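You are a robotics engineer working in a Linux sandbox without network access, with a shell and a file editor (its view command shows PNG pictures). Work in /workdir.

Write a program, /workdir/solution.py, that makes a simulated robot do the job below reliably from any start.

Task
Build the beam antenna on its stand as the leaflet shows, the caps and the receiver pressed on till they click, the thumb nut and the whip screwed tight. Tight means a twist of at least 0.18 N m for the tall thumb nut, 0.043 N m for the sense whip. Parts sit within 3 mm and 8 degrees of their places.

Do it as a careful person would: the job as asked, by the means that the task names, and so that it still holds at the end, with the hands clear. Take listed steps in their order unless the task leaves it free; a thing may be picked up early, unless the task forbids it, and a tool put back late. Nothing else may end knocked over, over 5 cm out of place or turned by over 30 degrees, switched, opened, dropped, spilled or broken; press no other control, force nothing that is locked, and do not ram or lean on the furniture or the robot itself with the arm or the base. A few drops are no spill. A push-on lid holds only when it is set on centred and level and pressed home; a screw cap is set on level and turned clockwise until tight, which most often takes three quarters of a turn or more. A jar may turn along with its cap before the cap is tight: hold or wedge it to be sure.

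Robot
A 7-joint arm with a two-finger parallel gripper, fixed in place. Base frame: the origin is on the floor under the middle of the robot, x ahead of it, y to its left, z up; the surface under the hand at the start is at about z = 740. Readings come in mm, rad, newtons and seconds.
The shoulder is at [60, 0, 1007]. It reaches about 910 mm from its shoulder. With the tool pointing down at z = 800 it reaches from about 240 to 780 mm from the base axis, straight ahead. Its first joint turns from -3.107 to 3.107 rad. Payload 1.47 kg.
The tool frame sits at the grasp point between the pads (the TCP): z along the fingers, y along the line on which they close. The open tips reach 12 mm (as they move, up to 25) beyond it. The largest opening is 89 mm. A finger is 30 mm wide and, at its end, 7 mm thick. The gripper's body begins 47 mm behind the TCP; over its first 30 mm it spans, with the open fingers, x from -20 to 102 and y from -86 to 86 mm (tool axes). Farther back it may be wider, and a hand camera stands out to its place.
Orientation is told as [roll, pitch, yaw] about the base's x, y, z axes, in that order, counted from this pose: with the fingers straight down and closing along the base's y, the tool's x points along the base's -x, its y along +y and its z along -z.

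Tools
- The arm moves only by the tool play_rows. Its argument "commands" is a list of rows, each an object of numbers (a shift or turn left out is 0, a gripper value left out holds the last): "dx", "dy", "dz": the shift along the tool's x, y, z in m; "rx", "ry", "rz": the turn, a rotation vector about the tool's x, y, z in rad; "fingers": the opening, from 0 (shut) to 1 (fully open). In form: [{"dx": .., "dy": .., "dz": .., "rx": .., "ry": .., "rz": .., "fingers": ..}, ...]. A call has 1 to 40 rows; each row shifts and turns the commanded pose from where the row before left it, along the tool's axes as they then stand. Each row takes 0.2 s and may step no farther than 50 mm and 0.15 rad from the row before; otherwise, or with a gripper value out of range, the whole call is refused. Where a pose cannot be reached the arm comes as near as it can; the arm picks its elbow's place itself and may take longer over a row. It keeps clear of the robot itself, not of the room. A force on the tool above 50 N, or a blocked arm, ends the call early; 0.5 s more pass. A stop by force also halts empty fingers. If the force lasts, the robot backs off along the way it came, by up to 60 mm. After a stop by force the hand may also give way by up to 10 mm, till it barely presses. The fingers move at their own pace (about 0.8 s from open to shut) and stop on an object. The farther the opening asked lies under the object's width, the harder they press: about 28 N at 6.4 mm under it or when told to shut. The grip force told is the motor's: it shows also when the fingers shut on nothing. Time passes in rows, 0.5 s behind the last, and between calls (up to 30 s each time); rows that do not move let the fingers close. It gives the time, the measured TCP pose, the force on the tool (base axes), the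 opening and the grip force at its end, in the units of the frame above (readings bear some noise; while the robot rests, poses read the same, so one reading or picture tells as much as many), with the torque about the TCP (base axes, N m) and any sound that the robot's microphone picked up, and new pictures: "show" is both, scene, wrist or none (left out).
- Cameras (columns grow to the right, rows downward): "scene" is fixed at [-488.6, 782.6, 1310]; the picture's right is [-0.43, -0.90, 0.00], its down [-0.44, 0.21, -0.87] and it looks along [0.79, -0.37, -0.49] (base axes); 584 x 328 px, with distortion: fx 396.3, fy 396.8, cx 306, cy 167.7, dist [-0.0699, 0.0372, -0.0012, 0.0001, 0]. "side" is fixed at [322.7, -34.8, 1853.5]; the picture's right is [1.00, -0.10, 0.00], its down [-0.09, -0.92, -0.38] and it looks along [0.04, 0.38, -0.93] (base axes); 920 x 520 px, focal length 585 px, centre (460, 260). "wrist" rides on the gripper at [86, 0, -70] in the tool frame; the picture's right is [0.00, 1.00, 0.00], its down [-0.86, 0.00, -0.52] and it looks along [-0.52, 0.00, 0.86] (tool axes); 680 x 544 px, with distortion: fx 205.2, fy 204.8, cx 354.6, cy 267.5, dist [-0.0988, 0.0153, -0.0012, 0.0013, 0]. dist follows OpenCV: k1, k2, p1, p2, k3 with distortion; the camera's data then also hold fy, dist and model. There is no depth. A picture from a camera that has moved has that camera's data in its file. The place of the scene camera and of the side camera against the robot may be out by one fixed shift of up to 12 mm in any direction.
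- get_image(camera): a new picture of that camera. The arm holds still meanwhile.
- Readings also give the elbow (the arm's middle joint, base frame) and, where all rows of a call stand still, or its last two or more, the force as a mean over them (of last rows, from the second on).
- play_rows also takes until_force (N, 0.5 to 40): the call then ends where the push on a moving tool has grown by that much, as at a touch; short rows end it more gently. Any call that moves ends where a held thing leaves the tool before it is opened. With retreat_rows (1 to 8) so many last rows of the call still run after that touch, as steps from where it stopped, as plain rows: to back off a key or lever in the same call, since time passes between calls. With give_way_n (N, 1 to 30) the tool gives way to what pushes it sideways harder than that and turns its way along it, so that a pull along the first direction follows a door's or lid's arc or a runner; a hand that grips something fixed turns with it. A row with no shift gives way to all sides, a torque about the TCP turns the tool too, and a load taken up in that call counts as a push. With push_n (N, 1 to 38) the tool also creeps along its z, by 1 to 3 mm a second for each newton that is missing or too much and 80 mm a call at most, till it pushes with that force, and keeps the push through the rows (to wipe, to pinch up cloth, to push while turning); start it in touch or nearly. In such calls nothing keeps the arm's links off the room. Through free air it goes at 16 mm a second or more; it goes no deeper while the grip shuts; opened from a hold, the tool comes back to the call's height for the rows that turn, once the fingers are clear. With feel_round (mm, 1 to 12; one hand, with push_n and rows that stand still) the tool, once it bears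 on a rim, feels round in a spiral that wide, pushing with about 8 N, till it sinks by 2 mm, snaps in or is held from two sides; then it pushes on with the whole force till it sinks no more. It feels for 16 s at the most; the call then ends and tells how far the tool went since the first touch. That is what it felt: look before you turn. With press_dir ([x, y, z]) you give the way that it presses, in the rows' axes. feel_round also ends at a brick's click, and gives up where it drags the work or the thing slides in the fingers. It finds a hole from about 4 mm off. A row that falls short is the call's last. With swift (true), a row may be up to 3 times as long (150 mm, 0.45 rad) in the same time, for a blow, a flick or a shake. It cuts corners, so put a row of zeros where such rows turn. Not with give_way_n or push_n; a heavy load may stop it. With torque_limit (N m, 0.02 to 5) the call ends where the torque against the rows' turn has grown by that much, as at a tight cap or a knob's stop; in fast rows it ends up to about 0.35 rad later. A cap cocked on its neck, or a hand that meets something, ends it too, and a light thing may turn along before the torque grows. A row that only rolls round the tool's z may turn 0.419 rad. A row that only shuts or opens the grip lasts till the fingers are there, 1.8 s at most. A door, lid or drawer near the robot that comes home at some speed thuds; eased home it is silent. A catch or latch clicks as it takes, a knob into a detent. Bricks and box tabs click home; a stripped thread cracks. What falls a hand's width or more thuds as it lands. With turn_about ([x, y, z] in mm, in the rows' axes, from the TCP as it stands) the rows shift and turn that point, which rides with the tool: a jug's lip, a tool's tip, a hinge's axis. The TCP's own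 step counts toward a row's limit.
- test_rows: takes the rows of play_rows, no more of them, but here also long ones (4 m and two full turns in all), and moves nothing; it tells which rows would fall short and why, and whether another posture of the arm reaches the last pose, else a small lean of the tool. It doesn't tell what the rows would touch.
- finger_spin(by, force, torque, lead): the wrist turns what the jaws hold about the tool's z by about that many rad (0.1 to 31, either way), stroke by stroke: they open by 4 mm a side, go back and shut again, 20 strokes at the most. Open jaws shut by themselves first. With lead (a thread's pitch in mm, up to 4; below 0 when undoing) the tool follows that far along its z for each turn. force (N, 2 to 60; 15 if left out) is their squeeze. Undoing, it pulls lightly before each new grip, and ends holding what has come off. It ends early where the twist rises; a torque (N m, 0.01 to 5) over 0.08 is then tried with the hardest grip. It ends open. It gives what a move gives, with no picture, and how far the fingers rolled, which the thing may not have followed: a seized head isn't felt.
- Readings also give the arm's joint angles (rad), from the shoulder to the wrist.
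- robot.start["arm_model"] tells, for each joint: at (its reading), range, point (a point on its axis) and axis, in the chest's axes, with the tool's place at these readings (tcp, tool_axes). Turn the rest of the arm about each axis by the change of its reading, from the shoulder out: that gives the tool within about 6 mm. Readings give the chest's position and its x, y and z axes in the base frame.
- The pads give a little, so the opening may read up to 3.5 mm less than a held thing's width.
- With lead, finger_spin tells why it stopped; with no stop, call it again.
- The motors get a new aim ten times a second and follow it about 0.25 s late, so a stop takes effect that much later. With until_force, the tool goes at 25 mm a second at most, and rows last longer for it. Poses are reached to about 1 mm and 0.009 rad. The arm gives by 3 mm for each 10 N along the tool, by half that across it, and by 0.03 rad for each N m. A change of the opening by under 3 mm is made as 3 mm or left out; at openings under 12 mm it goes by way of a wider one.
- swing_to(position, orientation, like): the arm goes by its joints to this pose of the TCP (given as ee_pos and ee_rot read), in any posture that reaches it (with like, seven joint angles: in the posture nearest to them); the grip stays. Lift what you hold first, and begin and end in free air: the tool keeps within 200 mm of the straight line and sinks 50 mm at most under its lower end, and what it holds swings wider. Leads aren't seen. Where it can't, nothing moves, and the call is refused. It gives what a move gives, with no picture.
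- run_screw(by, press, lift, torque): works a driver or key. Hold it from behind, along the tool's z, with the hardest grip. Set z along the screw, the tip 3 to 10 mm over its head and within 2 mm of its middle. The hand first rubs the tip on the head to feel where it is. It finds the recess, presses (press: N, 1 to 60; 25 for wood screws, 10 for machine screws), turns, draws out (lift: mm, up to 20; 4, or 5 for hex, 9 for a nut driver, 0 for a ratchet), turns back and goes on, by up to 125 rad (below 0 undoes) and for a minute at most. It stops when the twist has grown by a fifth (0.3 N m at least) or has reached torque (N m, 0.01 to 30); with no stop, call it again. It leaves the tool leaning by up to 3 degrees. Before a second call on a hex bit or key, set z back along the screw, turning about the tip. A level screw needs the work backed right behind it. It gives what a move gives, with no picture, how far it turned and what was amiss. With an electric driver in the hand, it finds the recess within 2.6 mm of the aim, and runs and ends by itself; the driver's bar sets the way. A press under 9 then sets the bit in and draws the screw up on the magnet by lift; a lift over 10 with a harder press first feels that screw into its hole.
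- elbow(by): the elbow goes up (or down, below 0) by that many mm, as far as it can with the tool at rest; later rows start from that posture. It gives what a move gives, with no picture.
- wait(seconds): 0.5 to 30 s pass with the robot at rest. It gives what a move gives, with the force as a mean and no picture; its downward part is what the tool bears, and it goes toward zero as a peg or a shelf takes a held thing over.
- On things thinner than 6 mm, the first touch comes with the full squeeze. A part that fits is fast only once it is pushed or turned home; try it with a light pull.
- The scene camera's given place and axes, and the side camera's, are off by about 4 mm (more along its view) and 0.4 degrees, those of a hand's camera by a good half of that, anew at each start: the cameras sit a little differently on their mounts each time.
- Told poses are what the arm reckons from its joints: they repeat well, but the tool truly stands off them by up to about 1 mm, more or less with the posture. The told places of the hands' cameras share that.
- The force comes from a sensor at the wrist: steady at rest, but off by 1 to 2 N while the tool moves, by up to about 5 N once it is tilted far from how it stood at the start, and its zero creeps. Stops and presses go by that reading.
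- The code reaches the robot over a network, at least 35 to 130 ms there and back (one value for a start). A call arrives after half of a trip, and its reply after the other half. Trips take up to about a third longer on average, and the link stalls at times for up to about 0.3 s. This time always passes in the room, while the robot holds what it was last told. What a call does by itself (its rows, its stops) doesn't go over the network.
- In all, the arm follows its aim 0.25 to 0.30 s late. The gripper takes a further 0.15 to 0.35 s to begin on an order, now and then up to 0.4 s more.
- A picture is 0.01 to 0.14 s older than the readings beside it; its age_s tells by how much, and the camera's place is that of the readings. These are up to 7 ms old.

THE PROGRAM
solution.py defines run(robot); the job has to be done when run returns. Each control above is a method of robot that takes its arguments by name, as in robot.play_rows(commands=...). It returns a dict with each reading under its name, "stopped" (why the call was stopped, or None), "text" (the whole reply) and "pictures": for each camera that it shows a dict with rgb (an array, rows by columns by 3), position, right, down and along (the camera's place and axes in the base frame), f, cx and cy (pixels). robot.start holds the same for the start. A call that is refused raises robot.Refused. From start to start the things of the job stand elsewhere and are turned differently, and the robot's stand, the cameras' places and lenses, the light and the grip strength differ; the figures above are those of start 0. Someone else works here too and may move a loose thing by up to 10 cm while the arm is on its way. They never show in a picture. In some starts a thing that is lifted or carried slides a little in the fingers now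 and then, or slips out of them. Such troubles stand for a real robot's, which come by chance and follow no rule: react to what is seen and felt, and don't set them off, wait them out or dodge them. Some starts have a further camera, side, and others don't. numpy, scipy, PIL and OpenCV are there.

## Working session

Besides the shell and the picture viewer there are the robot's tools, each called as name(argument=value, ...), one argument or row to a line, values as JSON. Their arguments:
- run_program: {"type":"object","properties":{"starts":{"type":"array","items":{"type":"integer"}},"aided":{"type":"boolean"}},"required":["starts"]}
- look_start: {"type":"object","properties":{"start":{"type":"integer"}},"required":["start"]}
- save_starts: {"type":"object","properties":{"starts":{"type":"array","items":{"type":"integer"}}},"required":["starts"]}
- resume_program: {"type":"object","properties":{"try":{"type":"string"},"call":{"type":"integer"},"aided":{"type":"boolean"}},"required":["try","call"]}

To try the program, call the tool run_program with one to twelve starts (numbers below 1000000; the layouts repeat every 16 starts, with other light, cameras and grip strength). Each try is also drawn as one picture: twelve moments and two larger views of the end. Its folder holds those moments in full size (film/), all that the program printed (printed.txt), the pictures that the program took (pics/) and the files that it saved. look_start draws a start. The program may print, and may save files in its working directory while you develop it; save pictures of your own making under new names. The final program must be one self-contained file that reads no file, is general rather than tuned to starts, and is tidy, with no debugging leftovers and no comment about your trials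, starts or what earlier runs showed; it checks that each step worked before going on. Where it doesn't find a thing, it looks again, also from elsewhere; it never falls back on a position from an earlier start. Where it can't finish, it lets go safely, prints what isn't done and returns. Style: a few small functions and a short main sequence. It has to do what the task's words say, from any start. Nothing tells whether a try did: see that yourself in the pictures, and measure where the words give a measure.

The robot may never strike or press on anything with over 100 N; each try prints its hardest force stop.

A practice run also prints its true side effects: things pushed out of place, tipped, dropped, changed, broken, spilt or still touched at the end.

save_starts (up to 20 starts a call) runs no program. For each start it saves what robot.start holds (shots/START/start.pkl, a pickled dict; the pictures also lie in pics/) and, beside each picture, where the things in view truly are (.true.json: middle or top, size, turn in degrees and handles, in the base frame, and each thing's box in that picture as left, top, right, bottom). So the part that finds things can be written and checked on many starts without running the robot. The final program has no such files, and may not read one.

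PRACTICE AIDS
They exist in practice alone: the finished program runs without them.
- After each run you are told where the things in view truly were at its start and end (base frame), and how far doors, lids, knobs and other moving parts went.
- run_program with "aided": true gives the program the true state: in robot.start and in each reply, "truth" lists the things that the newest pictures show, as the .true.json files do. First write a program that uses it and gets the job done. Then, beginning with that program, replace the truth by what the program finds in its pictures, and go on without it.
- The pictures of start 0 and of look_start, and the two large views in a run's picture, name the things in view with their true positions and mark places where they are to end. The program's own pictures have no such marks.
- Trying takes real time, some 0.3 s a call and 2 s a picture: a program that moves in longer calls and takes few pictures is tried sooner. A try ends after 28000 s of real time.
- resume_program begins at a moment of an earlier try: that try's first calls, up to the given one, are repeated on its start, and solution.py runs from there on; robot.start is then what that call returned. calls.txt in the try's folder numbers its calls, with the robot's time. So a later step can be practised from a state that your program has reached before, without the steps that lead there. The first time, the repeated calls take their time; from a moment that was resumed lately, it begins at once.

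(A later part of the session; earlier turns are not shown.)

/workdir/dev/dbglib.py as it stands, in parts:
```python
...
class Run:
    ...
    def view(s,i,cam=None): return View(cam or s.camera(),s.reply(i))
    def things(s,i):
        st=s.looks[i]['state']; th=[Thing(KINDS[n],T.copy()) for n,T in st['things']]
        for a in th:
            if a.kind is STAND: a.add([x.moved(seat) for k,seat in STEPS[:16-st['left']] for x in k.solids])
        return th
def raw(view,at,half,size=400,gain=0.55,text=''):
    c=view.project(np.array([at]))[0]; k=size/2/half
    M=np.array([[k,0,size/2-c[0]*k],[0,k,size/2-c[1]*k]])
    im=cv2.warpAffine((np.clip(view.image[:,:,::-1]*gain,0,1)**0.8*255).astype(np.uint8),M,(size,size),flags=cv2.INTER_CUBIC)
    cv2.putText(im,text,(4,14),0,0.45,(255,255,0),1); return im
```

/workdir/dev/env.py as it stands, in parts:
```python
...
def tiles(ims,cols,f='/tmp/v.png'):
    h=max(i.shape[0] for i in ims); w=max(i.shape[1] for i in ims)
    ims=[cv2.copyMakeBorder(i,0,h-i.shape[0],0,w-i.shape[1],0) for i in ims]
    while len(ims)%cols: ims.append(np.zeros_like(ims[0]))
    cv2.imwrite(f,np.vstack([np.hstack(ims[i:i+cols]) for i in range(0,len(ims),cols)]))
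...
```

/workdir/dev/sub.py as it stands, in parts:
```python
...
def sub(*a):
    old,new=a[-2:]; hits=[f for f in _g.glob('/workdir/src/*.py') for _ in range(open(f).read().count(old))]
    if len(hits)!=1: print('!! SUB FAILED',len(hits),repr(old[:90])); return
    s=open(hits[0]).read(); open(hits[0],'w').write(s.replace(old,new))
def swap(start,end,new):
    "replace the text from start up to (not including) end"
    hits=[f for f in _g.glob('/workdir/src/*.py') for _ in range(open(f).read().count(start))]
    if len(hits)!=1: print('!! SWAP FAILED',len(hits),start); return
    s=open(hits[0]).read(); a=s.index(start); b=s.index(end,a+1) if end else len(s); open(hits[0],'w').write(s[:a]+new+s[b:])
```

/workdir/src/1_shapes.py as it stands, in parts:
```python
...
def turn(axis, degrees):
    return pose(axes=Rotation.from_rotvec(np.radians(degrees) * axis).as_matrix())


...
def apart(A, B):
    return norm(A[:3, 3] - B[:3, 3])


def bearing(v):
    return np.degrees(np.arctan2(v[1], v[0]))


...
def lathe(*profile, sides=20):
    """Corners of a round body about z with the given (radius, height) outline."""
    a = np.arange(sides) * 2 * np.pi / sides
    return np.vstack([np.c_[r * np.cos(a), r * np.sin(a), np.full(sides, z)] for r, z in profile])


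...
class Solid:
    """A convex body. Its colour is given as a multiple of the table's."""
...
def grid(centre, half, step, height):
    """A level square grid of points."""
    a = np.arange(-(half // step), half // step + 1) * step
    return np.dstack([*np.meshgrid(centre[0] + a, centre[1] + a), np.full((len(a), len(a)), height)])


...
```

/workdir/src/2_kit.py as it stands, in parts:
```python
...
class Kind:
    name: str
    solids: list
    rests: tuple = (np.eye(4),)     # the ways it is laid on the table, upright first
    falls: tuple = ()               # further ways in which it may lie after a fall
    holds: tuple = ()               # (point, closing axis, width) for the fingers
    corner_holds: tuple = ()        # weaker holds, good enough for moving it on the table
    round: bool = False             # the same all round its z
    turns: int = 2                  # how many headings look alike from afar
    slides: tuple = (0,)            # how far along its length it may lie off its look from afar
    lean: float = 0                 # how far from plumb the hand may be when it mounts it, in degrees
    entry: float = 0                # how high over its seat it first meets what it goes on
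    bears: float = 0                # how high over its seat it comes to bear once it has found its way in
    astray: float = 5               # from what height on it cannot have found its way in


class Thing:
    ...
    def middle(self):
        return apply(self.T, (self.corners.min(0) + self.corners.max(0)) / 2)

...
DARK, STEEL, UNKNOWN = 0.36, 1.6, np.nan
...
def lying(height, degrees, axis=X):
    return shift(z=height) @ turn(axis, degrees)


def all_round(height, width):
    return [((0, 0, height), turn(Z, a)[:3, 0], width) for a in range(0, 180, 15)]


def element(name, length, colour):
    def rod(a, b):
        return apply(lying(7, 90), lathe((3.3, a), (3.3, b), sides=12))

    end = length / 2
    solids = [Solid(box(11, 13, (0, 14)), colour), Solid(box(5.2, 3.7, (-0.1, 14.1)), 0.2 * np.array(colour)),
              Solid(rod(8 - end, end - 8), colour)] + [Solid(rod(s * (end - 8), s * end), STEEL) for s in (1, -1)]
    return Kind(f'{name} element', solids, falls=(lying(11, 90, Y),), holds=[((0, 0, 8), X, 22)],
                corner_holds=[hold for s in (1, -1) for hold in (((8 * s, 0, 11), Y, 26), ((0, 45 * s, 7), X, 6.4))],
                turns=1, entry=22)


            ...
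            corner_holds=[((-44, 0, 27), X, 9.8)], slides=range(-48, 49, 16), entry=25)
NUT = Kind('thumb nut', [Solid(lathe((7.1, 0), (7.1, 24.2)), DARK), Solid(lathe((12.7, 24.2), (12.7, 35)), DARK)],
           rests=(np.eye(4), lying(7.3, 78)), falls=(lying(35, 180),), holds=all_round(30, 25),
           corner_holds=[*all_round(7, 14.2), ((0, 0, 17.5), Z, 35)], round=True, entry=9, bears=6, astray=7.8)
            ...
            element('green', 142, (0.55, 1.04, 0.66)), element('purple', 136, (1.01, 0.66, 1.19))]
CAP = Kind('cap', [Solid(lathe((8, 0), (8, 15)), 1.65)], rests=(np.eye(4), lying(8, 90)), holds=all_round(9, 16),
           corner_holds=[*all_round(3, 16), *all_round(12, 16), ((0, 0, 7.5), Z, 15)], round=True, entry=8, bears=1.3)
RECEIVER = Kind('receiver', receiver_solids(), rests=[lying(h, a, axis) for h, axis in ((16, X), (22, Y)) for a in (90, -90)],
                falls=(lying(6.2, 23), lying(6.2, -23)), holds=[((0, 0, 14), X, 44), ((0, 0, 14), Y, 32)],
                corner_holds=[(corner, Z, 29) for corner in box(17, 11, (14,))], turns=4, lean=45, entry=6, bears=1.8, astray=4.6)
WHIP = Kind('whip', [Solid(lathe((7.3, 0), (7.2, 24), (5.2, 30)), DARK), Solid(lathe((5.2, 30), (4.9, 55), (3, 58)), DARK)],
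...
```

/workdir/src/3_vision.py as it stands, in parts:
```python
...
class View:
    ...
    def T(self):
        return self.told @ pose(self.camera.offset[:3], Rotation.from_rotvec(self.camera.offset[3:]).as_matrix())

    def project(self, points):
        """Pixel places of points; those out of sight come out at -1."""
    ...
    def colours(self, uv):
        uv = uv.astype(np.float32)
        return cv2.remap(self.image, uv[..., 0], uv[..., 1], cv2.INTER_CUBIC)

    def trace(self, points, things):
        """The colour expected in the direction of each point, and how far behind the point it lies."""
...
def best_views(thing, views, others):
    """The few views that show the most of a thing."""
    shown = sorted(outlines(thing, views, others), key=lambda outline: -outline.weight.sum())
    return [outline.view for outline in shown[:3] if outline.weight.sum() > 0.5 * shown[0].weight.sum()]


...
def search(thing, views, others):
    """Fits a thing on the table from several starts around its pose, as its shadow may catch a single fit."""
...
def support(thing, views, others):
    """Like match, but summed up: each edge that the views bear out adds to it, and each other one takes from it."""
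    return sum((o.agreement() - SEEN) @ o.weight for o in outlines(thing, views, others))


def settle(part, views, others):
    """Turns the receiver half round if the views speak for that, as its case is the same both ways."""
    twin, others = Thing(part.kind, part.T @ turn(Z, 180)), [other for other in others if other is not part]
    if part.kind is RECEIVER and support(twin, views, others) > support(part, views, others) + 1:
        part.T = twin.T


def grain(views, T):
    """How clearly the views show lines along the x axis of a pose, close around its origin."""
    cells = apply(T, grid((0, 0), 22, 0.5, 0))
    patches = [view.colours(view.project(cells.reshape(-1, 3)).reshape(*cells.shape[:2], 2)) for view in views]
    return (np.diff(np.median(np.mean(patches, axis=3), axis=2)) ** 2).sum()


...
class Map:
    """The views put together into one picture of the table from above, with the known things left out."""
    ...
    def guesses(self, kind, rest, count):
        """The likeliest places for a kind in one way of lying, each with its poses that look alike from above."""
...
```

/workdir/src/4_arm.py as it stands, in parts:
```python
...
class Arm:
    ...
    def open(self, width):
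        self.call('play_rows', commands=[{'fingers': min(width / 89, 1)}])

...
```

```bash
cd /workdir; cat dev/dbg.py dev/dbglib.py dev/see.py dev/e20.py dev/summ.py dev/build.sh dev/sub.py; cat /tmp/pl.sh /tmp/all.sh
```

```text
# ---- development hooks
import pickle as _pk, time as _tm, sys as _sys, base64 as _b64, traceback as _tb
np.set_printoptions(precision=2,suppress=True,linewidth=200)
_S=dict(calls=0,job=None,looks=[],depth=0,t=0,marks=[],quiet=0); _log=open('log.txt','w'); RESUME=None; STOP_AFTER=None
KINDS={x.name:x for x in [ROBOT,STAND,BOOM,HOLDER,LEAFLET,*ELEMENTS,RECEIVER,CAP,NUT,WHIP]}
def _l(*a): print(f"{_S['calls']:4d} {_S['t']:6.1f}",'  '*_S['depth'],*a,file=_log,flush=True)
def _p(T): return f"[{T[0,3]:.1f} {T[1,3]:.1f} {T[2,3]:.1f}] y{bearing(T[:,0]):.1f} t{np.degrees(np.arccos(np.clip(T[2,2],-1,1))):.1f}"
def _state(j): return dict(things=[(t.kind.name,t.T.copy()) for t in j.things],left=len(j.steps),antenna=j.antenna is not None,offset=j.arm.camera.offset.copy(),table=j.arm.camera.table,aim=j.arm.aim,rounds=j.rounds,surface=None if j.table is None else j.table[ConvexHull(j.table[:,:2]).vertices],held=j.things.index(j.held) if j.held in j.things else None,grip=j.plan.grip if j.plan else None)
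_call=Arm.call
def _c(self,control,**a):
    _S['calls']+=1; before=self.reply
    try: _call(self,control,**a)
    finally:
        r=self.reply; _S['t']=r.get('time_s',0)
        ex=[x for x in r['text'].split('\n') if x.startswith(('stopped','heard','fingers rolled','strokes','fell','row')) or 'short' in x] if r is not before else ['REFUSED']
        what=control[:5]+(f" n{len(a['commands'])}" if 'commands' in a else '')+(f" F{a['until_force']}" if 'until_force' in a else '')+(' look' if 'show' in a else '')+(f" o{a['commands'][0]['fingers']*89:.0f}" if 'commands' in a and 'fingers' in a['commands'][0] else '')
        _l('.',what,_p(self.T@DOWN),'F',np.array(r['force']),'o',r['opening'],r['finger_force'],*( [np.array(r['joint angles'])] if control=='swing_to' else []),*[e[:70] for e in ex])
Arm.call=_c
_look=Arm.look
def _k(self):
    v=_look(self); r=dict(self.reply); r['pictures']={'wrist':{k:x for k,x in r['pictures']['wrist'].items() if k!='rgb'}}
    v.index=len(_S['looks']); _S['looks'].append(dict(reply=r,call=_S['calls'],state=_state(_S['job']),fits=[],by=_sys._getframe(1).f_code.co_name)); _l('look',v.index); return v
Arm.look=_k
_fit=fit
def fit(thing,views,others,*a,**k):
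    T=thing.T.copy(); r=_fit(thing,views,others,*a,**k); by=_sys._getframe(1).f_code.co_name
    if by not in ('search','candidates','<listcomp>','<lambda>'):
        d=(thing.T-T)[:3,3]; tr=''
        for t in _S['job'].arm.reply.get('truth',[]) if len(views)==1 else []:
            c=apply(thing.T,(thing.corners.min(0)+thing.corners.max(0))/2)
            if thing.kind.name.split()[0] in t['name'] and norm((c-t['centre'])[:2])<25 and thing.kind is not STAND: tr=f"TRUTH err {c-t['centre']} yaw {t['yaw']} tilt {t.get('tilt')}"
        _l('fit',by,thing.kind.name,f'{r:.2f}',_p(thing.T),'moved',d,f'turned {np.degrees(norm(twist(T,thing.T))):.1f}',tr)
        if len(views)==1: _S['looks'][views[0].index]['fits'].append((thing.kind.name,T,thing.T.copy(),r))
    return r
_cands=Map.candidates
def _cd(self,kind,count):
    out=list(_cands(self,kind,count))
    _l('cands',kind.name,*[f'{r:.2f}:{_p(t.T)}' for r,t in sorted(out,key=lambda e:-e[0])[:count]]); return out
Map.candidates=_cd
def _wrap(name):
    f=globals()[name]
    def g(job,*a,**k):
        _S['job']=job; t=_tm.process_time()
        _l(name.upper(),*[x.kind.name+_p(x.T) for x in a if isinstance(x,Thing)],*([job.steps[0][0].name] if name=='mount_next' else []))
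        if name in ('mount_next','lay_out'):
            _S['marks'].append((name,_S['calls'],_state(job)))
            if name=='mount_next' and STOP_AFTER is not None and 16-len(job.steps)>=STOP_AFTER: raise KeyboardInterrupt
        _S['depth']+=1
        try:
            r=f(job,*a,**k)
            if name=='grasp': _l('plan width',job.plan.width,'grip',_p(job.plan.grip@DOWN),'target',_p(job.plan.target))
            if name=='survey': _l('offset',job.arm.camera.offset*[1,1,1,100,100,100],'missing',[x.name for x in job.missing()]); [_l(x.kind.name,_p(x.T)) for x in job.things]
            return r
        except Setback as e:
            if not hasattr(e,'seen'): e.seen=1; _l('SETBACK',e); e.args=(f"[call {_S['calls']} {name} step {16-len(job.steps)}] {e}"[:160],)
            raise
        finally: _S['depth']-=1
    globals()[name]=g
for _n in 'look_round study_stand survey locate grasp carry release draw_out restage make_ready lay_out insert press screw squeeze inspect mount_next let_go'.split(): _wrap(_n)
_init=Job.__init__
def _i(self,robot):
    _S['job']=self
    if RESUME:
        st=_pk.loads(_b64.b64decode(RESUME)); robot.start.update(st['start']); _S['calls']=st['calls']
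    _init(self,robot); _S['start']={k:robot.start[k] for k in ('arm_model','chest position','chest axes')}
    if RESUME:
        self.things=[Thing(KINDS[n],T) for n,T in st['things']]; self.steps=list(STEPS[16-st['left']:]); self.rounds=st['rounds']; self.table=st['surface']
        self.antenna=[t for t in self.things if t.kind is STAND][0]; self.antenna.add([s.moved(seat) for k,seat in STEPS[:16-st['left']] for s in k.solids])
        self.arm.camera.offset,self.arm.camera.table,self.arm.aim=st['offset'],st['table'],st['aim']
        for n in ('survey',)+(('lay_out',) if st['name']!='lay_out' else ()):
            def once(job,n=n,f=globals()[n]): globals()[n]=f
            globals()[n]=once
Job.__init__=_i
_run=run
def run(robot):
    t=_tm.time()
    try: _run(robot)
    except KeyboardInterrupt: pass
    except Exception: print(_tb.format_exc()[-900:]); _l(_tb.format_exc())
    finally:
        _pk.dump(dict(looks=_S['looks'],marks=_S['marks'],start=_S['start'],end=_state(_S['job'])),open('dbg.pkl','wb'))
        print(f"calls {_S['calls']} looks {len(_S['looks'])} sim {_S['t']:.0f}s real {_tm.time()-t:.0f}s cpu {_tm.process_time():.0f}s")
_search=search
def search(thing,views,others):
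    T=thing.T.copy(); r=_search(thing,views,others)
    if r>0.2 or _sys._getframe(1).f_code.co_name=='locate':
        _l('search',thing.kind.name,f'{r:.2f}',_p(thing.T),'moved',(thing.T-T)[:3,3],*[f"TRUTH err {thing.middle()-t['centre']} yaw {t['yaw']}" for t in _S['job'].arm.reply.get('truth',[]) if thing.kind.name.split()[0] in t['name'] and norm((thing.middle()-t['centre'])[:2])<15])
        if len(views)==1: _S['looks'][views[0].index]['fits'].append((thing.kind.name,T,thing.T.copy(),r))
    return r
exec(open('/workdir/dev/env.py').read())
from PIL import Image
KINDS={x.name:x for x in [ROBOT,STAND,BOOM,HOLDER,LEAFLET,*ELEMENTS,RECEIVER,CAP,NUT,WHIP]}
class Run:
    def __init__(s,name):
        s.dir=glob.glob(f'/workdir/runs/{name}*')[0]; s.d=pickle.load(open(s.dir+'/dbg.pkl','rb')); s.looks=s.d['looks']
        s.pics=sorted([f for f in glob.glob(s.dir+'/pics/*_wrist.png') if not os.path.basename(f).startswith('000')],key=lambda f:int(os.path.basename(f).split('_')[0]))[-len(s.looks):]
    def reply(s,i):
        r=dict(s.looks[i]['reply']); r['pictures']={'wrist':dict(r['pictures']['wrist'],rgb=np.array(Image.open(s.pics[i]).convert('RGB')))}; return r
    def camera(s):
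        c=Camera(); c.offset,c.table=s.d['end']['offset'].copy(),s.d['end']['table']; return c
    def view(s,i,cam=None): return View(cam or s.camera(),s.reply(i))
    def things(s,i):
        st=s.looks[i]['state']; th=[Thing(KINDS[n],T.copy()) for n,T in st['things']]
        for a in th:
            if a.kind is STAND: a.add([x.moved(seat) for k,seat in STEPS[:16-st['left']] for x in k.solids])
        return th
def raw(view,at,half,size=400,gain=0.55,text=''):
    c=view.project(np.array([at]))[0]; k=size/2/half
    M=np.array([[k,0,size/2-c[0]*k],[0,k,size/2-c[1]*k]])
    im=cv2.warpAffine((np.clip(view.image[:,:,::-1]*gain,0,1)**0.8*255).astype(np.uint8),M,(size,size),flags=cv2.INTER_CUBIC)
    cv2.putText(im,text,(4,14),0,0.45,(255,255,0),1); return im
# dev/see.py RUN look[:fit] ... -> raw and overlay for each fit of these looks
exec(open('/workdir/dev/dbglib.py').read())
r=Run(sys.argv[1]); ims=[]
for a in sys.argv[2:]:
    i,*k=map(int,a.split(':')); v=r.view(i); fits=r.looks[i]['fits']
    for n,T0,T,rating in ([fits[k[0]]] if k else fits):
        th=r.things(i); me=min([t for t in th if t.kind.name==n],key=lambda t:apart(t.T,T0)); me.T=T; oth=[t for t in th if t is not me]
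        os_=outlines(me,[v],oth); uv=os_[0].uv if os_ else np.array([[340.,260]]); half=max(np.ptp(uv,axis=0).max()/2+15,25); at=os_[0].points[norm(uv-(uv.min(0)+uv.max(0))/2,axis=1).argmin()] if os_ else T[:3,3]
        ims+=[raw(v,at,half,380,text=f'{i} {r.looks[i]["by"]}'),over(v,[me],oth,380,half,f'{n} {rating:.2f}',at)]
tiles(ims,4)
def run(robot):
    job=Job(robot); _S['job']=job; arm=job.arm
    def peek(p):
        c=p.middle()
        for h in (0,100,-100):
            try:
                T=shift(c[0],c[1],TABLE+75)@turn(Z,bearing(c)+h)@DOWN
                arm.rise(job.load()); arm.open(30); job.travel(T); arm.look(); arm.move(T); arm.look()
            except Setback as e: print('peek',e)
        arm.rise(job.load())
    def stage(p,rest,then=None):
        fin=job.built(0); now,taken=Relief(job.besides(p)),Relief([fin,*job.besides(p)])
        restage(job,p,plan_staging(arm,p,now,job.table,taken,rest,lambda T:then is None or plan_move(arm,Thing(p.kind,T),headings(shift(*T[:2,3],TABLE),then),now)))
    global locate
    try:
        survey(job)
        def locate(job,part):
            v=job.arm.look(); fit(part,[v],job.things)
        caps=sorted([t for t in job.things if t.kind is CAP],key=lambda t:abs(norm(t.T[:2,3])-480)); nut=[t for t in job.things if t.kind is NUT][0]
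        stage(caps[0],lying(8,90)); peek(caps[0])
        stage(caps[1],lying(8,90),lying(15,180)); stage(caps[1],lying(15,180)); peek(caps[1]); peek(caps[2])
        stage(nut,lying(7.3,78),lying(35,180)); stage(nut,lying(35,180)); peek(nut)
        look_round(job)
    except Exception: print(_tb.format_exc()[-700:])
    _pk.dump(dict(looks=_S['looks'],marks=_S['marks'],start=_S['start'],end=_state(_S['job'])),open('dbg.pkl','wb'))
# one-line evidence per run: snaps, torque stops, insert tries, min ratings, setbacks
import sys,glob,re
for d in sorted([x for a in sys.argv[1:] for x in glob.glob(f'/workdir/runs/{a}*')],key=lambda d:(d.split('/')[-1][:3],int(d.split('start')[-1]))):
    L=open(d+'/log.txt').read().split('\n'); ph=None; step=None; snaps=[]; tries={}; tq=0; r={}; mf=0; rest=0; sq=[]
    for l in L:
        w=l.split()
        if len(w)<3: continue
        if w[2].isupper() and w[2]!='SETBACK':
            if w[2]=='MOUNT_NEXT': step=' '.join(w[3:4])+'@'+w[0]
            if w[2] in('INSERT','PRESS','SCREW','SQUEEZE','RELEASE','INSPECT','GRASP','LET_GO'): ph=w[2]
            if w[2]=='PRESS': snaps.append('-')
            if w[2]=='RESTAGE': rest+=1
        if w[2]=='.':
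            m=re.search(r'F \[\s*(\S+)\s+(\S+)\s+(\S+)\s*\]',l)
            if ph=='PRESS' and 'snap' in l: snaps[-1]=f'{float(m[3]):.0f}'
            elif ph=='SQUEEZE' and ' o0 ' in l: sq.append(('snap' if 'snap' in l else 'nosnap')+l.split(' o ')[1].split()[0])
            elif 'snap' in l: sq.append('snap in '+ph)
            if ph=='INSERT' and ' F4 ' in l: tries[step]=tries.get(step,0)+1
            if 'twist at the wrist' in l: tq+=1
            if 'thud' in l: sq.append('thud@'+w[0])
            if 'REFUSED' in l: sq.append('refused@'+w[0])
        m=re.search(r'fit (\w+) ([a-z ]+) (-?\d\.\d\d) ',l)
        if m and m[1] in('carry','insert','inspect'):
            k=m[1][:4]+('A' if m[2]=='stand' else ''); r[k]=min(r.get(k,(9,)),(float(m[3]),m[2].split()[0]+'@'+w[0]))
    print(d.split('/')[-1],'restaged',rest,'snapN',','.join(snaps),sq,'tq',tq,'retries',{k:v for k,v in tries.items() if v>1},' '.join(f'{k}:{v[0]:.2f}({v[1]})' for k,v in r.items()))
#!/bin/bash
# dev/build.sh [dbg [extra.py]]
cd /workdir
python3 - "$@" <<'P'
import glob,sys
parts=[open(f).read().strip('\n') for f in sorted(glob.glob('src/*.py'))]
if len(sys.argv)>1: parts+=[open('dev/dbg.py').read()]+[open(f).read() for f in sys.argv[2:]]
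open('solution.py','w').write('\n\n\n'.join(parts)+'\n')
P
python3 -c "import ast;ast.parse(open('solution.py').read())" && wc -l solution.py
import glob as _g
def sub(*a):
    old,new=a[-2:]; hits=[f for f in _g.glob('/workdir/src/*.py') for _ in range(open(f).read().count(old))]
    if len(hits)!=1: print('!! SUB FAILED',len(hits),repr(old[:90])); return
    s=open(hits[0]).read(); open(hits[0],'w').write(s.replace(old,new))
def swap(start,end,new):
    "replace the text from start up to (not including) end"
    hits=[f for f in _g.glob('/workdir/src/*.py') for _ in range(open(f).read().count(start))]
    if len(hits)!=1: print('!! SWAP FAILED',len(hits),start); return
    s=open(hits[0]).read(); a=s.index(start); b=s.index(end,a+1) if end else len(s); open(hits[0],'w').write(s[:a]+new+s[b:])
cd /workdir; (timeout 560 python3 dev/t_plan.py 0 2 4 6 8 10 12 14 > /tmp/a.txt 2>&1 & timeout 560 python3 dev/t_plan.py 1 3 5 7 9 11 13 15 > /tmp/b.txt 2>&1; wait); sort -n /tmp/a.txt /tmp/b.txt
python3 - <<'P'
import cv2,numpy as np
ims=[cv2.imread(f'/tmp/p{s}.png') for s in range(16)]
cv2.imwrite('/tmp/v.png',np.vstack([np.hstack(ims[i:i+4]) for i in range(0,16,4)]))
P
cd /workdir; (python3 dev/t_find.py 0 2 4 6 8 10 12 14 > /tmp/a.txt &  python3 dev/t_find.py 1 3 5 7 9 11 13 15 > /tmp/b.txt; wait); sort -n /tmp/a.txt /tmp/b.txt
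```

```bash
cd /workdir; cat dev/env.py | head -60; nproc; grep -nE "look |RESTAGE|GRASP|LOOK_ROUND|SETBACK" runs/038_start9/log.txt | cut -c1-140 | tail -70; cat runs/038_start9/printed.txt | tail
```

```text
import sys,glob,time,pickle,json,os
os.environ['OMP_NUM_THREADS']='1'; os.environ['OPENBLAS_NUM_THREADS']='1'
for f in sorted(glob.glob('/workdir/src/*.py')): exec(compile(open(f).read(),f,'exec'))
np.set_printoptions(precision=2,suppress=True,linewidth=170); cv2.setNumThreads(1)
if 'tool_pose' not in globals():
    def tool_pose(reply): return pose(reply['ee_pos'],Rotation.from_euler('xyz',reply['ee_rot']).as_matrix()@np.diag([-1.,1,-1]))
def truths(s):
    out={}
    for f in glob.glob(f'/workdir/shots/{s}/pics/*.true.json'):
        for t in json.load(open(f))['things']: out[t['name'],tuple(t['centre'])]=t
    return list(out.values())
def middle(th): return apply(th.T,(th.corners.min(0)+th.corners.max(0))/2)
def tiles(ims,cols,f='/tmp/v.png'):
    h=max(i.shape[0] for i in ims); w=max(i.shape[1] for i in ims)
    ims=[cv2.copyMakeBorder(i,0,h-i.shape[0],0,w-i.shape[1],0) for i in ims]
    while len(ims)%cols: ims.append(np.zeros_like(ims[0]))
    cv2.imwrite(f,np.vstack([np.hstack(ims[i:i+cols]) for i in range(0,len(ims),cols)]))
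def over(view,things,others=(),size=400,half=None,text='',at=None,focus=None):
    os_=[o for t in things for o in outlines(t,[view],[*things,*others],focus)]
    uv=np.vstack([o.uv for o in os_]) if os_ else np.array([[340.,260]])
    c=(uv.min(0)+uv.max(0))/2 if at is None else view.project(np.array([at]))[0]
    half=half or max(np.ptp(uv,axis=0).max()/2+8,20); k=size/2/half
    M=np.array([[k,0,size/2-c[0]*k],[0,k,size/2-c[1]*k]])
    im=cv2.warpAffine((np.clip(view.image[:,:,::-1]*0.55,0,1)**0.8*255).astype(np.uint8),M,(size,size),flags=cv2.INTER_CUBIC)
    for o in os_:
        for u,a in zip(o.uv,o.agreement()): cv2.circle(im,tuple((M@np.r_[u,1]).round().astype(int)),1,(0,255,255) if a>0.4 else (0,0,255),-1)
    cv2.putText(im,text,(4,14),0,0.45,(255,255,0),1)
    return im
2
137:  54  104.0    GRASP cap[114.9 415.1 739.9] y-4.6 t0.0
142:  59  111.1      . play_ n1 look [101.1 408.6 812.1] y25.5 t59.8 F [-0.4 -1.4  0.2] o 29.9 0.1
143:  59  111.1      look 16
154:  67  124.1      . play_ n1 look [133.3 431.1 781.7] y59.8 t30.0 F [-0.2 -0.7 -0.1] o 16.1 28.0
155:  67  124.1      look 17
161:  70  129.0  RESTAGE cap[120.0 408.0 748.0] y-30.0 t90.0
162:  70  129.0    GRASP cap[120.0 408.0 748.0] y-30.0 t90.0
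168:  76  137.4      . play_ n1 look [118.9 406.4 815.6] y60.4 t52.6 F [-0.1  0.  -1.2] o 29.9 0.1
169:  76  137.4      look 18
180:  84  150.8      . play_ n1 look [119.9 430.3 782.2] y89.9 t37.5 F [-0.7 -1.7  0.8] o 16.1 27.6
181:  84  150.8      look 19
190:  91  159.9  . play_ n1 look [120.5 407.9 899.7] y73.8 t0.0 F [ 0.2  0.  -0.2] o 29.6 0.0
191:  91  159.9  look 20
193:  93  162.0  . play_ n1 look [119.8 408.0 814.9] y73.8 t0.0 F [ 0.  -0.2 -0.2] o 29.6 0.0
194:  93  162.0  look 21
198:  97  167.6  . play_ n1 look [120.1 407.9 900.0] y173.5 t0.0 F [ 0.1 -0.1 -0.2] o 29.6 0.1
199:  97  167.6  look 22
201:  99  169.7  . play_ n1 look [120.1 407.5 815.1] y173.5 t0.0 F [ 0.1 -0.2 -0.4] o 29.6 0.0
202:  99  169.7  look 23
207: 104  178.1  . play_ n1 look [120.2 407.9 899.9] y-26.3 t0.2 F [-0.2 -0.1 -0.1] o 29.6 0.1
208: 104  178.1  look 24
210: 106  180.2  . play_ n1 look [120.1 407.1 814.9] y-26.3 t0.2 F [ 0.2 -0.1 -0.2] o 29.6 0.0
211: 106  180.2  look 25
215: 110  185.9  . play_ n1 look [60.4 541.5 900.1] y83.5 t0.1 F [ 0.1 -0.2 -0.1] o 29.6 0.0
216: 110  185.9  look 26
218: 112  187.9  . play_ n1 look [60.5 541.8 815.2] y83.5 t0.1 F [ 0.2 -0.2  0.3] o 29.6 0.0
219: 112  187.9  look 27
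223: 116  193.6  . play_ n1 look [60.6 542.0 899.3] y-176.4 t0.1 F [ 0.1  0.  -0.3] o 29.6 0.1
224: 116  193.6  look 28
226: 118  195.7  . play_ n1 look [60.8 541.7 815.0] y-176.4 t0.2 F [-0.1  0.  -0.1] o 29.6 0.0
227: 118  195.7  look 29
232: 123  204.1  . play_ n1 look [60.7 541.8 899.5] y-16.2 t0.2 F [-0.1 -0.1 -0.2] o 29.6 0.1
233: 123  204.1  look 30
235: 125  206.1  . play_ n1 look [60.4 541.7 815.2] y-16.2 t0.2 F [ 0.2  0.1 -0.2] o 29.6 0.1
236: 125  206.1  look 31
238: 126  207.4  RESTAGE thumb nut[126.7 491.9 747.1] y73.3 t78.0
239: 126  207.4    GRASP thumb nut[126.7 491.9 747.1] y73.3 t78.0
243: 130  212.5      . play_ n1 look [154.5 483.3 815.0] y-16.6 t0.0 F [ 0.2 -0.1 -0.2] o 38.7 0.1
244: 130  212.5      look 32
255: 138  226.5      . play_ n1 look [114.1 490.1 782.3] y179.8 t0.1 F [ 0.   0.  -0.3] o 24.7 27.9
256: 138  226.5      look 33
262: 141  231.1  RESTAGE thumb nut[144.0 490.0 747.3] y-90.0 t78.0
263: 141  231.1    GRASP thumb nut[144.0 490.0 747.3] y-90.0 t78.0
268: 146  237.8      . play_ n1 look [149.2 489.9 813.6] y-179.9 t60.2 F [-0.6  0.7 -2.5] o 28.1 0.0
269: 146  237.8      look 34
280: 154  250.9      . play_ n1 look [124.2 501.9 787.2] y149.8 t42.0 F [-0.3 -2.   1.2] o 14.3 27.7
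281: 154  250.9      look 35
290: 161  261.2  . play_ n1 look [144.2 490.2 900.1] y73.6 t0.1 F [-0.2  0.  -0.2] o 28.3 0.0
291: 161  261.2  look 36
293: 163  263.2  . play_ n1 look [144.0 489.9 814.6] y73.6 t0.1 F [0.  0.  0.2] o 28.3 0.1
294: 163  263.2  look 37
298: 167  268.9  . play_ n1 look [144.3 490.1 899.6] y173.8 t0.1 F [ 0.  -0.1 -0.3] o 28.3 0.0
299: 167  268.9  look 38
301: 169  271.0  . play_ n1 look [143.8 489.8 814.8] y173.8 t0.2 F [ 0.  -0.3  0.3] o 28.3 0.0
302: 169  271.0  look 39
307: 174  279.4  . play_ n1 look [144.4 489.8 899.6] y-26.3 t0.0 F [ 0.1 -0.1 -0.4] o 28.3 0.2
308: 174  279.4  look 40
310: 176  281.5  . play_ n1 look [144.0 490.0 814.9] y-26.3 t0.0 F [-0.2  0.  -0.1] o 28.3 0.0
311: 176  281.5  look 41
313: 177  282.7  LOOK_ROUND
317: 181  291.0    . play_ n1 look [381.5 -299.9 1014.9] y-42.9 t12.0 F [-0.3 -0.6  0.7] o 88.9 0.1
318: 181  291.0    look 42
320: 183  295.1    . play_ n1 look [495.2 -61.4 1014.8] y-8.0 t12.0 F [-0.2 -0.4  0.5] o 88.9 0.1
321: 183  295.1    look 43
323: 185  297.6    . play_ n1 look [452.0 199.6 1014.6] y27.0 t12.0 F [-0.1 -0.4 -0.1] o 88.9 0.1
324: 185  297.6    look 44
326: 187  301.7    . play_ n1 look [266.6 389.2 1014.8] y61.9 t11.8 F [ 0.  -0.1 -0.5] o 88.9 0.0
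327: 187  301.7    look 45
329: 189  304.2    . play_ n1 look [6.4 437.4 1014.9] y97.1 t12.0 F [ 0.2  0.3 -0.6] o 88.9 0.0
330: 189  304.2    look 46
```

```bash
cd /workdir; cat > /tmp/s.py <<'P'
exec(open('/workdir/dev/dbglib.py').read())
r=Run('038_start9'); ims=[]
def row(idx,at,half):
    for i in idx:
        v=r.view(i); d=norm(v.T[:3,3]-at); ims.append(raw(v,np.array(at),half*205/d,230,text=str(i)))
row(range(10,16),(323,360,748),22)
row(range(20,26),(120,408,748),22)
row(range(26,32),(60.5,541.8,748),22)
row(range(36,42),(144,490,757),34)
tiles(ims,6)
P
python3 /tmp/s.py
```

```text
(no output)
```

View /tmp/v.png

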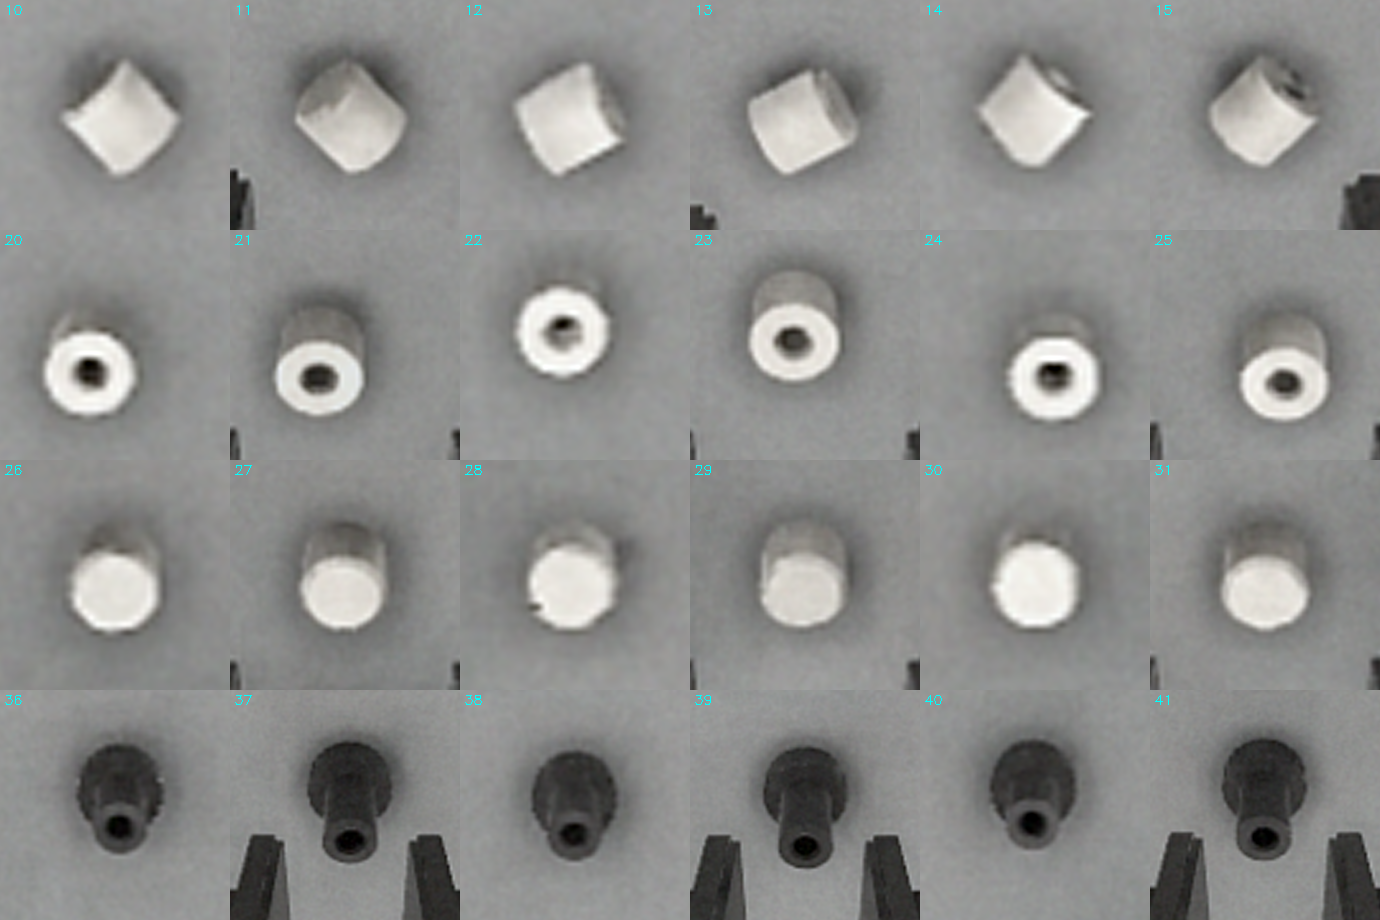

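```bash
cd /workdir; cp -r src bak/src_ctx7_start; cat > /tmp/e.py <<'P'
exec(open('/workdir/dev/sub.py').read())
sub("""    slides: tuple = (0,)  ""","""    twin: np.ndarray = None         # a pose in which it has the same outline, but other marks
    slides: tuple = (0,)  """)
sub("""CAP = Kind('cap', [Solid(lathe((8, 0), (8, 15)), 1.65)], rests=(np.eye(4), lying(8, 90)), holds=all_round(9, 16),
           corner_holds=[*all_round(3, 16), *all_round(12, 16), ((0, 0, 7.5), Z, 15)], round=True, entry=8, bears=1.3)""",
"""CAP = Kind('cap', [Solid(lathe((8, 0), (8, 15)), 1.65), bore(2.9, 0.45)], rests=(np.eye(4), lying(8, 90)), holds=all_round(9, 16),
           corner_holds=[*all_round(3, 16), *all_round(12, 16), ((0, 0, 7.5), Z, 15)], round=True, twin=lying(15, 180),
           entry=8, bears=1.3)""")
sub("""def element(name, length, colour):""","""def bore(radius, colour):
    return Solid(lathe((radius, -0.1), (radius, 1), sides=12), colour)


def element(name, length, colour):""")
sub("""Solid(lathe((12.7, 24.2), (12.7, 35)), DARK)],""","""Solid(lathe((12.7, 24.2), (12.7, 35)), DARK), bore(3.3, 0.1)],""")
sub("""turns=4, lean=45,""","""twin=turn(Z, 180), turns=4, lean=45,""")
swap("def settle(","def grain(",'''def settle(part, views, others):
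    """Turns a part that has the same outline both ways round, if its marks in the views speak for that."""
    if part.kind.twin is not None:
        twin, others = Thing(part.kind, part.T @ part.kind.twin), [other for other in others if other is not part]
        if support(twin, views, others) > support(part, views, others) + 1:
            part.T = twin.T


''')
P
python3 /tmp/e.py; cat > /tmp/s.py <<'P'
exec(open('/workdir/dev/dbglib.py').read())
r=Run('038_start9'); ims=[]
def P(T): return f"[{T[0,3]:.1f} {T[1,3]:.1f} {T[2,3]:.1f}] ax{bearing(T[:,2]):.0f} t{np.degrees(np.arccos(np.clip(T[2,2],-1,1))):.0f}"
def row(idx,at,kind):
    for i in idx:
        v=r.view(i); th=r.things(i); me=min([t for t in th if t.kind is kind],key=lambda t:norm(t.middle()-at)); oth=[t for t in th if t is not me]
        m=Map([v],at,160,oth); out=[]
        for rest in (*kind.rests,*kind.falls):
            best=None
            for score,poses in m.guesses(kind,rest,2):
                for T in poses:
                    t=Thing(kind,T)
                    if norm((t.middle()-at)[:2])<20:
                        a=search(t,[v],oth); s1=support(t,[v],oth); s2=support(Thing(kind,t.T@kind.twin),[v],oth) if kind.twin is not None else 0
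                        if best is None or max(s1,s2)>best[0]: best=(max(s1,s2),f'sc{score:.2f} m{a:.2f} s{s1:.1f}/{s2:.1f} {P(t.T)}')
            out.append(best[1] if best else '-')
        print(i,' | '.join(out))
row(range(10,16),np.array((323,360,748)),CAP)
row(range(20,26),np.array((120,408,748)),CAP)
row(range(26,32),np.array((60.5,541.8,748)),CAP)
row(range(36,42),np.array((144,490,757)),NUT)
P
python3 /tmp/s.py
```

```text
10 sc0.60 m0.66 s9.0/7.1 [325.2 359.7 740.0] ax-33 t0 | sc0.71 m0.70 s10.9/10.1 [317.8 357.3 748.0] ax6 t90
11 sc0.39 m0.45 s6.1/3.5 [325.8 359.6 740.0] ax99 t0 | sc0.52 m0.56 s12.2/10.1 [333.2 358.4 748.0] ax-172 t90
12 sc0.67 m0.69 s10.5/8.6 [321.0 358.9 740.0] ax132 t0 | sc0.78 m0.76 s12.2/11.2 [328.5 357.1 748.0] ax171 t90
13 sc0.55 m0.51 s8.3/5.8 [321.3 358.7 740.0] ax-148 t0 | sc0.66 m0.58 s11.0/12.6 [328.6 356.3 748.0] ax171 t90
14 sc0.66 m0.68 s9.6/7.8 [325.2 358.9 740.0] ax32 t0 | sc0.74 m0.64 s11.1/10.8 [333.4 359.3 748.0] ax172 t90
15 sc0.41 m0.51 s8.0/5.5 [326.0 358.8 740.0] ax89 t0 | sc0.56 m0.55 s11.8/9.5 [333.6 359.6 748.0] ax171 t90
20 sc0.71 m0.87 s13.5/17.0 [114.5 406.6 740.0] ax65 t0 | sc0.68 m0.60 s9.7/10.0 [118.3 412.8 748.0] ax-118 t90
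21 sc0.54 m0.87 s17.9/20.6 [114.4 406.4 740.0] ax41 t0 | sc0.62 m0.46 s9.6/7.3 [106.3 407.0 748.0] ax-26 t90
22 sc0.71 m0.88 s14.9/18.7 [114.7 406.2 740.0] ax157 t0 | sc0.71 m0.56 s8.8/9.9 [107.3 406.0 748.0] ax-1 t90
23 sc0.57 m0.87 s19.6/23.6 [115.1 406.5 740.0] ax151 t0 | sc0.60 m0.61 s12.0/9.8 [122.0 405.9 748.0] ax177 t90
24 sc0.69 m0.88 s14.9/19.1 [114.9 406.6 740.0] ax-73 t0 | sc0.66 m0.60 s9.6/10.0 [122.2 405.9 748.0] ax170 t90
25 sc0.59 m0.88 s17.9/22.1 [114.5 406.7 740.0] ax-40 t0 | sc0.60 m0.61 s11.9/9.8 [110.1 413.6 748.0] ax-77 t90
26 sc0.79 m0.84 s12.8/11.2 [60.3 541.0 740.0] ax-47 t0 | sc0.91 m0.58 s9.8/11.4 [52.9 538.6 748.0] ax0 t90
27 sc0.61 m0.66 s12.2/10.0 [60.1 542.3 740.0] ax85 t0 | sc0.75 m0.65 s12.8/11.3 [58.7 535.4 748.0] ax77 t90
28 sc0.70 m0.85 s14.0/12.5 [60.4 540.9 740.0] ax-75 t0 | sc0.78 m0.63 s10.7/11.2 [53.1 539.0 748.0] ax14 t90
29 sc0.48 m0.63 s11.3/9.0 [59.6 541.2 740.0] ax107 t0 | sc0.62 m0.57 s12.6/14.8 [52.3 539.8 748.0] ax8 t90
30 sc0.84 m0.85 s13.0/11.4 [60.9 541.5 740.0] ax-17 t0 | sc0.88 m0.65 s11.2/11.0 [67.4 537.5 748.0] ax152 t90
31 sc0.66 m0.72 s13.8/11.5 [60.9 541.8 740.0] ax61 t0 | sc0.81 m0.51 s10.6/12.3 [68.4 540.0 748.0] ax166 t90
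36 sc0.84 m0.49 s12.0/0.0 [147.1 496.1 740.0] ax-85 t0 | sc0.79 m0.58 s17.8/0.0 [138.0 466.1 747.3] ax73 t78 | sc0.84 m0.62 s26.7/0.0 [145.4 490.0 775.0] ax168 t180
37 sc0.77 m0.29 s3.6/0.0 [147.2 495.3 740.0] ax-6 t0 | sc0.92 m0.59 s25.8/0.0 [137.6 467.7 747.3] ax71 t78 | sc0.58 m0.59 s38.6/0.0 [145.5 489.9 775.0] ax-155 t180
38 sc0.89 m0.53 s14.1/0.0 [139.6 490.3 740.0] ax132 t0 | sc0.74 m0.53 s15.1/0.0 [169.7 488.8 747.3] ax178 t78 | sc0.89 m0.58 s23.9/0.0 [145.7 489.5 775.0] ax-34 t180
39 sc0.77 m0.32 s6.0/0.0 [140.4 492.6 740.0] ax-135 t0 | sc0.76 m0.59 s25.0/0.0 [169.6 488.8 747.3] ax177 t78 | sc0.77 m0.51 s29.6/0.0 [145.5 490.2 775.0] ax-89 t180
40 sc0.85 m0.48 s12.2/0.0 [152.5 486.5 740.0] ax-30 t0 | sc0.78 m0.51 s14.2/0.0 [122.6 502.5 747.3] ax-28 t78 | sc0.85 m0.62 s26.6/0.0 [145.8 489.8 775.0] ax-74 t180
41 sc0.80 m0.27 s1.9/0.0 [150.2 487.2 740.0] ax151 t0 | sc0.89 m0.57 s24.0/0.0 [124.7 501.3 747.3] ax-29 t78 | sc0.80 m0.68 s49.0/0.0 [145.3 489.7 775.0] ax122 t180
```

```bash
cd /workdir; cat > /tmp/s.py <<'P'
exec(open('/workdir/dev/dbglib.py').read())
r=Run('038_start9'); ims=[]
def P(T): return f"[{T[0,3]:.1f} {T[1,3]:.1f} {T[2,3]:.1f}] ax{bearing(T[:,2]):.0f} t{np.degrees(np.arccos(np.clip(T[2,2],-1,1))):.0f}"
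def gain(part,views,others,show=False):
    cells=grid(part.middle(),1.5*part.radius+5,part.radius/25,part.middle()[2]); pts=cells.reshape(-1,3); tot=0; area=(part.radius/25)**2
    for v in views:
        real=v.colours(v.project(pts).reshape(*cells.shape[:2],2)); e=[]
        for th in (others,[part,*others]):
            ex=v.trace(pts,th)[0].reshape(cells.shape)
            ex=np.where((ex==1).all(2,keepdims=True),np.clip(real.mean(2,keepdims=True),0.62,1),ex)
            ex=cv2.GaussianBlur(np.nan_to_num(ex,nan=0.3),(0,0),0.7*apart(v.T,part.T)/205/(part.radius/25))
            e.append(((real-ex)**2).mean(2).sum()*area)
        tot+=(e[0]-e[1])/len(views)
    if show: ims.append(cv2.resize((np.clip(np.hstack([real,ex])[:,:,::-1]*0.55,0,1)*255).astype(np.uint8),(300,150)))
    return tot
def row(idx,at,kind):
    for i in idx:
        vs=[r.view(j) for j in np.atleast_1d(i)]; th=r.things(np.atleast_1d(i)[0]); me=min([t for t in th if t.kind is kind],key=lambda t:norm(t.middle()-at)); oth=[t for t in th if t is not me]
        m=Map(vs,at,160,oth); out=[]
        vs=best_views(me,vs,oth)
        for rest in (*kind.rests,*kind.falls):
            best=None
            for score,poses in m.guesses(kind,rest,2):
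                for T in poses:
                    t=Thing(kind,T)
                    if norm((t.middle()-at)[:2])<20:
                        a=search(t,vs,oth); s1=gain(t,vs,oth); s2=gain(Thing(kind,t.T@kind.twin),vs,oth) if kind.twin is not None else 0
                        if best is None or a>best[0]: best=(a,f'sc{score:.2f} m{a:.2f} g{s1:.1f}/{s2:.1f} {P(t.T)}',t)
            out.append(best[1] if best else '-')
            if best and kind is CAP and np.ndim(i)==0 and i%6 in (2,3): gain(best[2],vs,oth,True)
        print(i,' | '.join(out))
S=[tuple(range(42,47))]
row([*range(10,16),(10,13),*S],np.array((323,360,748)),CAP)
row([*range(20,26),*S],np.array((114,407,748)),CAP)
row([*range(26,32),(26,29),*S],np.array((60.5,541.8,748)),CAP)
row([*range(36,42),*S],np.array((144,490,757)),NUT)
tiles(ims,4)
P
python3 /tmp/s.py
```

```text
10 sc0.60 m0.66 g38.6/20.2 [325.2 359.7 740.0] ax-33 t0 | sc0.71 m0.70 g40.0/39.6 [317.8 357.3 748.0] ax6 t90
11 sc0.39 m0.45 g-5.0/-20.3 [325.8 359.6 740.0] ax99 t0 | sc0.52 m0.60 g6.6/6.8 [318.8 356.5 748.0] ax5 t90
12 sc0.67 m0.69 g43.9/23.5 [321.0 358.9 740.0] ax132 t0 | sc0.78 m0.76 g49.0/48.1 [328.5 357.1 748.0] ax171 t90
13 sc0.55 m0.51 g20.5/-5.2 [321.3 358.7 740.0] ax-148 t0 | sc0.66 m0.58 g29.7/29.9 [328.6 356.3 748.0] ax171 t90
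14 sc0.66 m0.68 g34.3/17.8 [325.2 358.9 740.0] ax32 t0 | sc0.74 m0.65 g34.4/34.3 [318.3 361.4 748.0] ax-6 t90
15 sc0.41 m0.51 g8.0/-8.7 [326.0 358.8 740.0] ax89 t0 | sc0.56 m0.55 g15.9/15.8 [333.6 359.6 748.0] ax171 t90
(10, 13) sc0.53 m0.54 g20.4/-2.0 [323.0 358.4 739.5] ax-86 t0 | sc0.67 m0.48 g25.1/23.1 [330.2 355.1 747.2] ax163 t90
(42, 43, 44, 45, 46) sc0.72 m0.78 g42.1/27.4 [324.2 359.3 739.9] ax93 t0 | sc0.83 m0.65 g33.4/27.6 [316.0 360.4 748.0] ax-8 t90
20 sc0.68 m0.87 g16.9/67.3 [114.5 406.5 740.0] ax152 t0 | sc0.65 m0.65 g7.5/6.3 [111.5 399.9 748.0] ax63 t90
21 sc0.56 m0.87 g-23.0/33.0 [114.4 406.4 740.0] ax52 t0 | sc0.60 m0.44 g-24.4/-24.9 [106.3 407.2 748.0] ax-25 t90
22 sc0.68 m0.88 g35.5/68.9 [114.7 406.2 740.0] ax-163 t0 | sc0.70 m0.65 g26.2/25.1 [121.9 406.0 748.0] ax-178 t90
23 sc0.58 m0.88 g-6.8/41.2 [115.1 406.5 740.0] ax-171 t0 | sc0.60 m0.61 g-13.9/-19.3 [122.0 405.9 748.0] ax177 t90
24 sc0.69 m0.88 g19.9/68.0 [114.9 406.6 740.0] ax-114 t0 | sc0.66 m0.65 g9.1/7.6 [107.7 408.4 748.0] ax-7 t90
25 sc0.61 m0.88 g1.3/49.5 [114.5 406.7 740.0] ax-10 t0 | sc0.64 m0.59 g-6.2/-9.9 [107.9 409.4 748.0] ax-20 t90
(42, 43, 44, 45, 46) sc0.50 m0.87 g33.8/62.9 [114.6 406.4 740.0] ax45 t0 | sc0.60 m0.55 g25.1/23.9 [107.2 406.7 747.9] ax-7 t90
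26 sc0.79 m0.84 g52.2/32.1 [60.3 541.0 740.0] ax-47 t0 | sc0.91 m0.58 g41.9/40.4 [52.9 538.6 748.0] ax0 t90
27 sc0.61 m0.66 g31.3/4.0 [60.1 542.3 740.0] ax85 t0 | sc0.75 m0.65 g33.4/32.4 [58.7 535.4 748.0] ax77 t90
28 sc0.70 m0.85 g58.5/35.2 [60.4 540.9 740.0] ax-75 t0 | sc0.78 m0.71 g54.1/52.3 [67.6 542.1 748.0] ax-171 t90
29 sc0.48 m0.63 g14.3/-4.7 [59.6 541.2 740.0] ax107 t0 | sc0.62 m0.65 g19.4/14.8 [66.9 541.7 748.0] ax-175 t90
30 sc0.84 m0.85 g78.3/49.7 [60.9 541.5 740.0] ax-17 t0 | sc0.88 m0.72 g70.1/69.8 [54.1 544.4 748.0] ax-25 t90
31 sc0.66 m0.72 g42.1/15.4 [60.9 541.8 740.0] ax61 t0 | sc0.81 m0.63 g38.2/37.0 [54.2 543.5 748.0] ax-12 t90
(26, 29) sc0.44 m0.75 g33.1/13.5 [60.0 541.1 739.9] ax174 t0 | sc0.59 m0.64 g29.6/27.0 [67.5 541.4 747.8] ax-175 t90
(42, 43, 44, 45, 46) sc0.85 m0.88 g68.7/51.1 [60.3 541.4 739.9] ax-150 t0 | sc0.90 m0.73 g60.9/59.5 [53.4 543.8 747.9] ax-15 t90
36 sc0.84 m0.49 g64.6/0.0 [147.1 496.1 740.0] ax-85 t0 | sc0.79 m0.58 g42.4/0.0 [138.0 466.1 747.3] ax73 t78 | sc0.84 m0.62 g75.1/0.0 [145.4 490.0 775.0] ax168 t180
37 sc0.77 m0.29 g76.5/0.0 [147.2 495.3 740.0] ax-6 t0 | sc0.92 m0.59 g125.6/0.0 [137.6 467.7 747.3] ax71 t78 | sc0.58 m0.59 g117.3/0.0 [145.5 489.9 775.0] ax-155 t180
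38 sc0.89 m0.53 g61.8/0.0 [139.6 490.3 740.0] ax132 t0 | sc0.74 m0.53 g42.5/0.0 [169.7 488.8 747.3] ax178 t78 | sc0.89 m0.58 g69.9/0.0 [145.7 489.5 775.0] ax-34 t180
39 sc0.77 m0.32 g68.8/0.0 [140.4 492.6 740.0] ax-135 t0 | sc0.76 m0.59 g117.3/0.0 [169.6 488.8 747.3] ax177 t78 | sc0.77 m0.51 g110.8/0.0 [145.5 490.2 775.0] ax-89 t180
40 sc0.85 m0.48 g58.4/0.0 [152.5 486.5 740.0] ax-30 t0 | sc0.78 m0.51 g23.7/0.0 [122.6 502.5 747.3] ax-28 t78 | sc0.85 m0.62 g68.0/0.0 [145.8 489.8 775.0] ax-74 t180
41 sc0.80 m0.27 g62.9/0.0 [150.2 487.2 740.0] ax151 t0 | sc0.89 m0.57 g114.4/0.0 [124.7 501.3 747.3] ax-29 t78 | sc0.80 m0.68 g109.0/0.0 [145.3 489.7 775.0] ax122 t180
(42, 43, 44, 45, 46) sc0.92 m0.40 g22.1/0.0 [151.8 488.0 739.5] ax57 t0 | sc0.81 m0.49 g71.0/0.0 [124.1 501.4 747.4] ax-28 t78 | sc0.92 m0.76 g116.6/0.0 [145.3 489.9 774.9] ax90 t180
```

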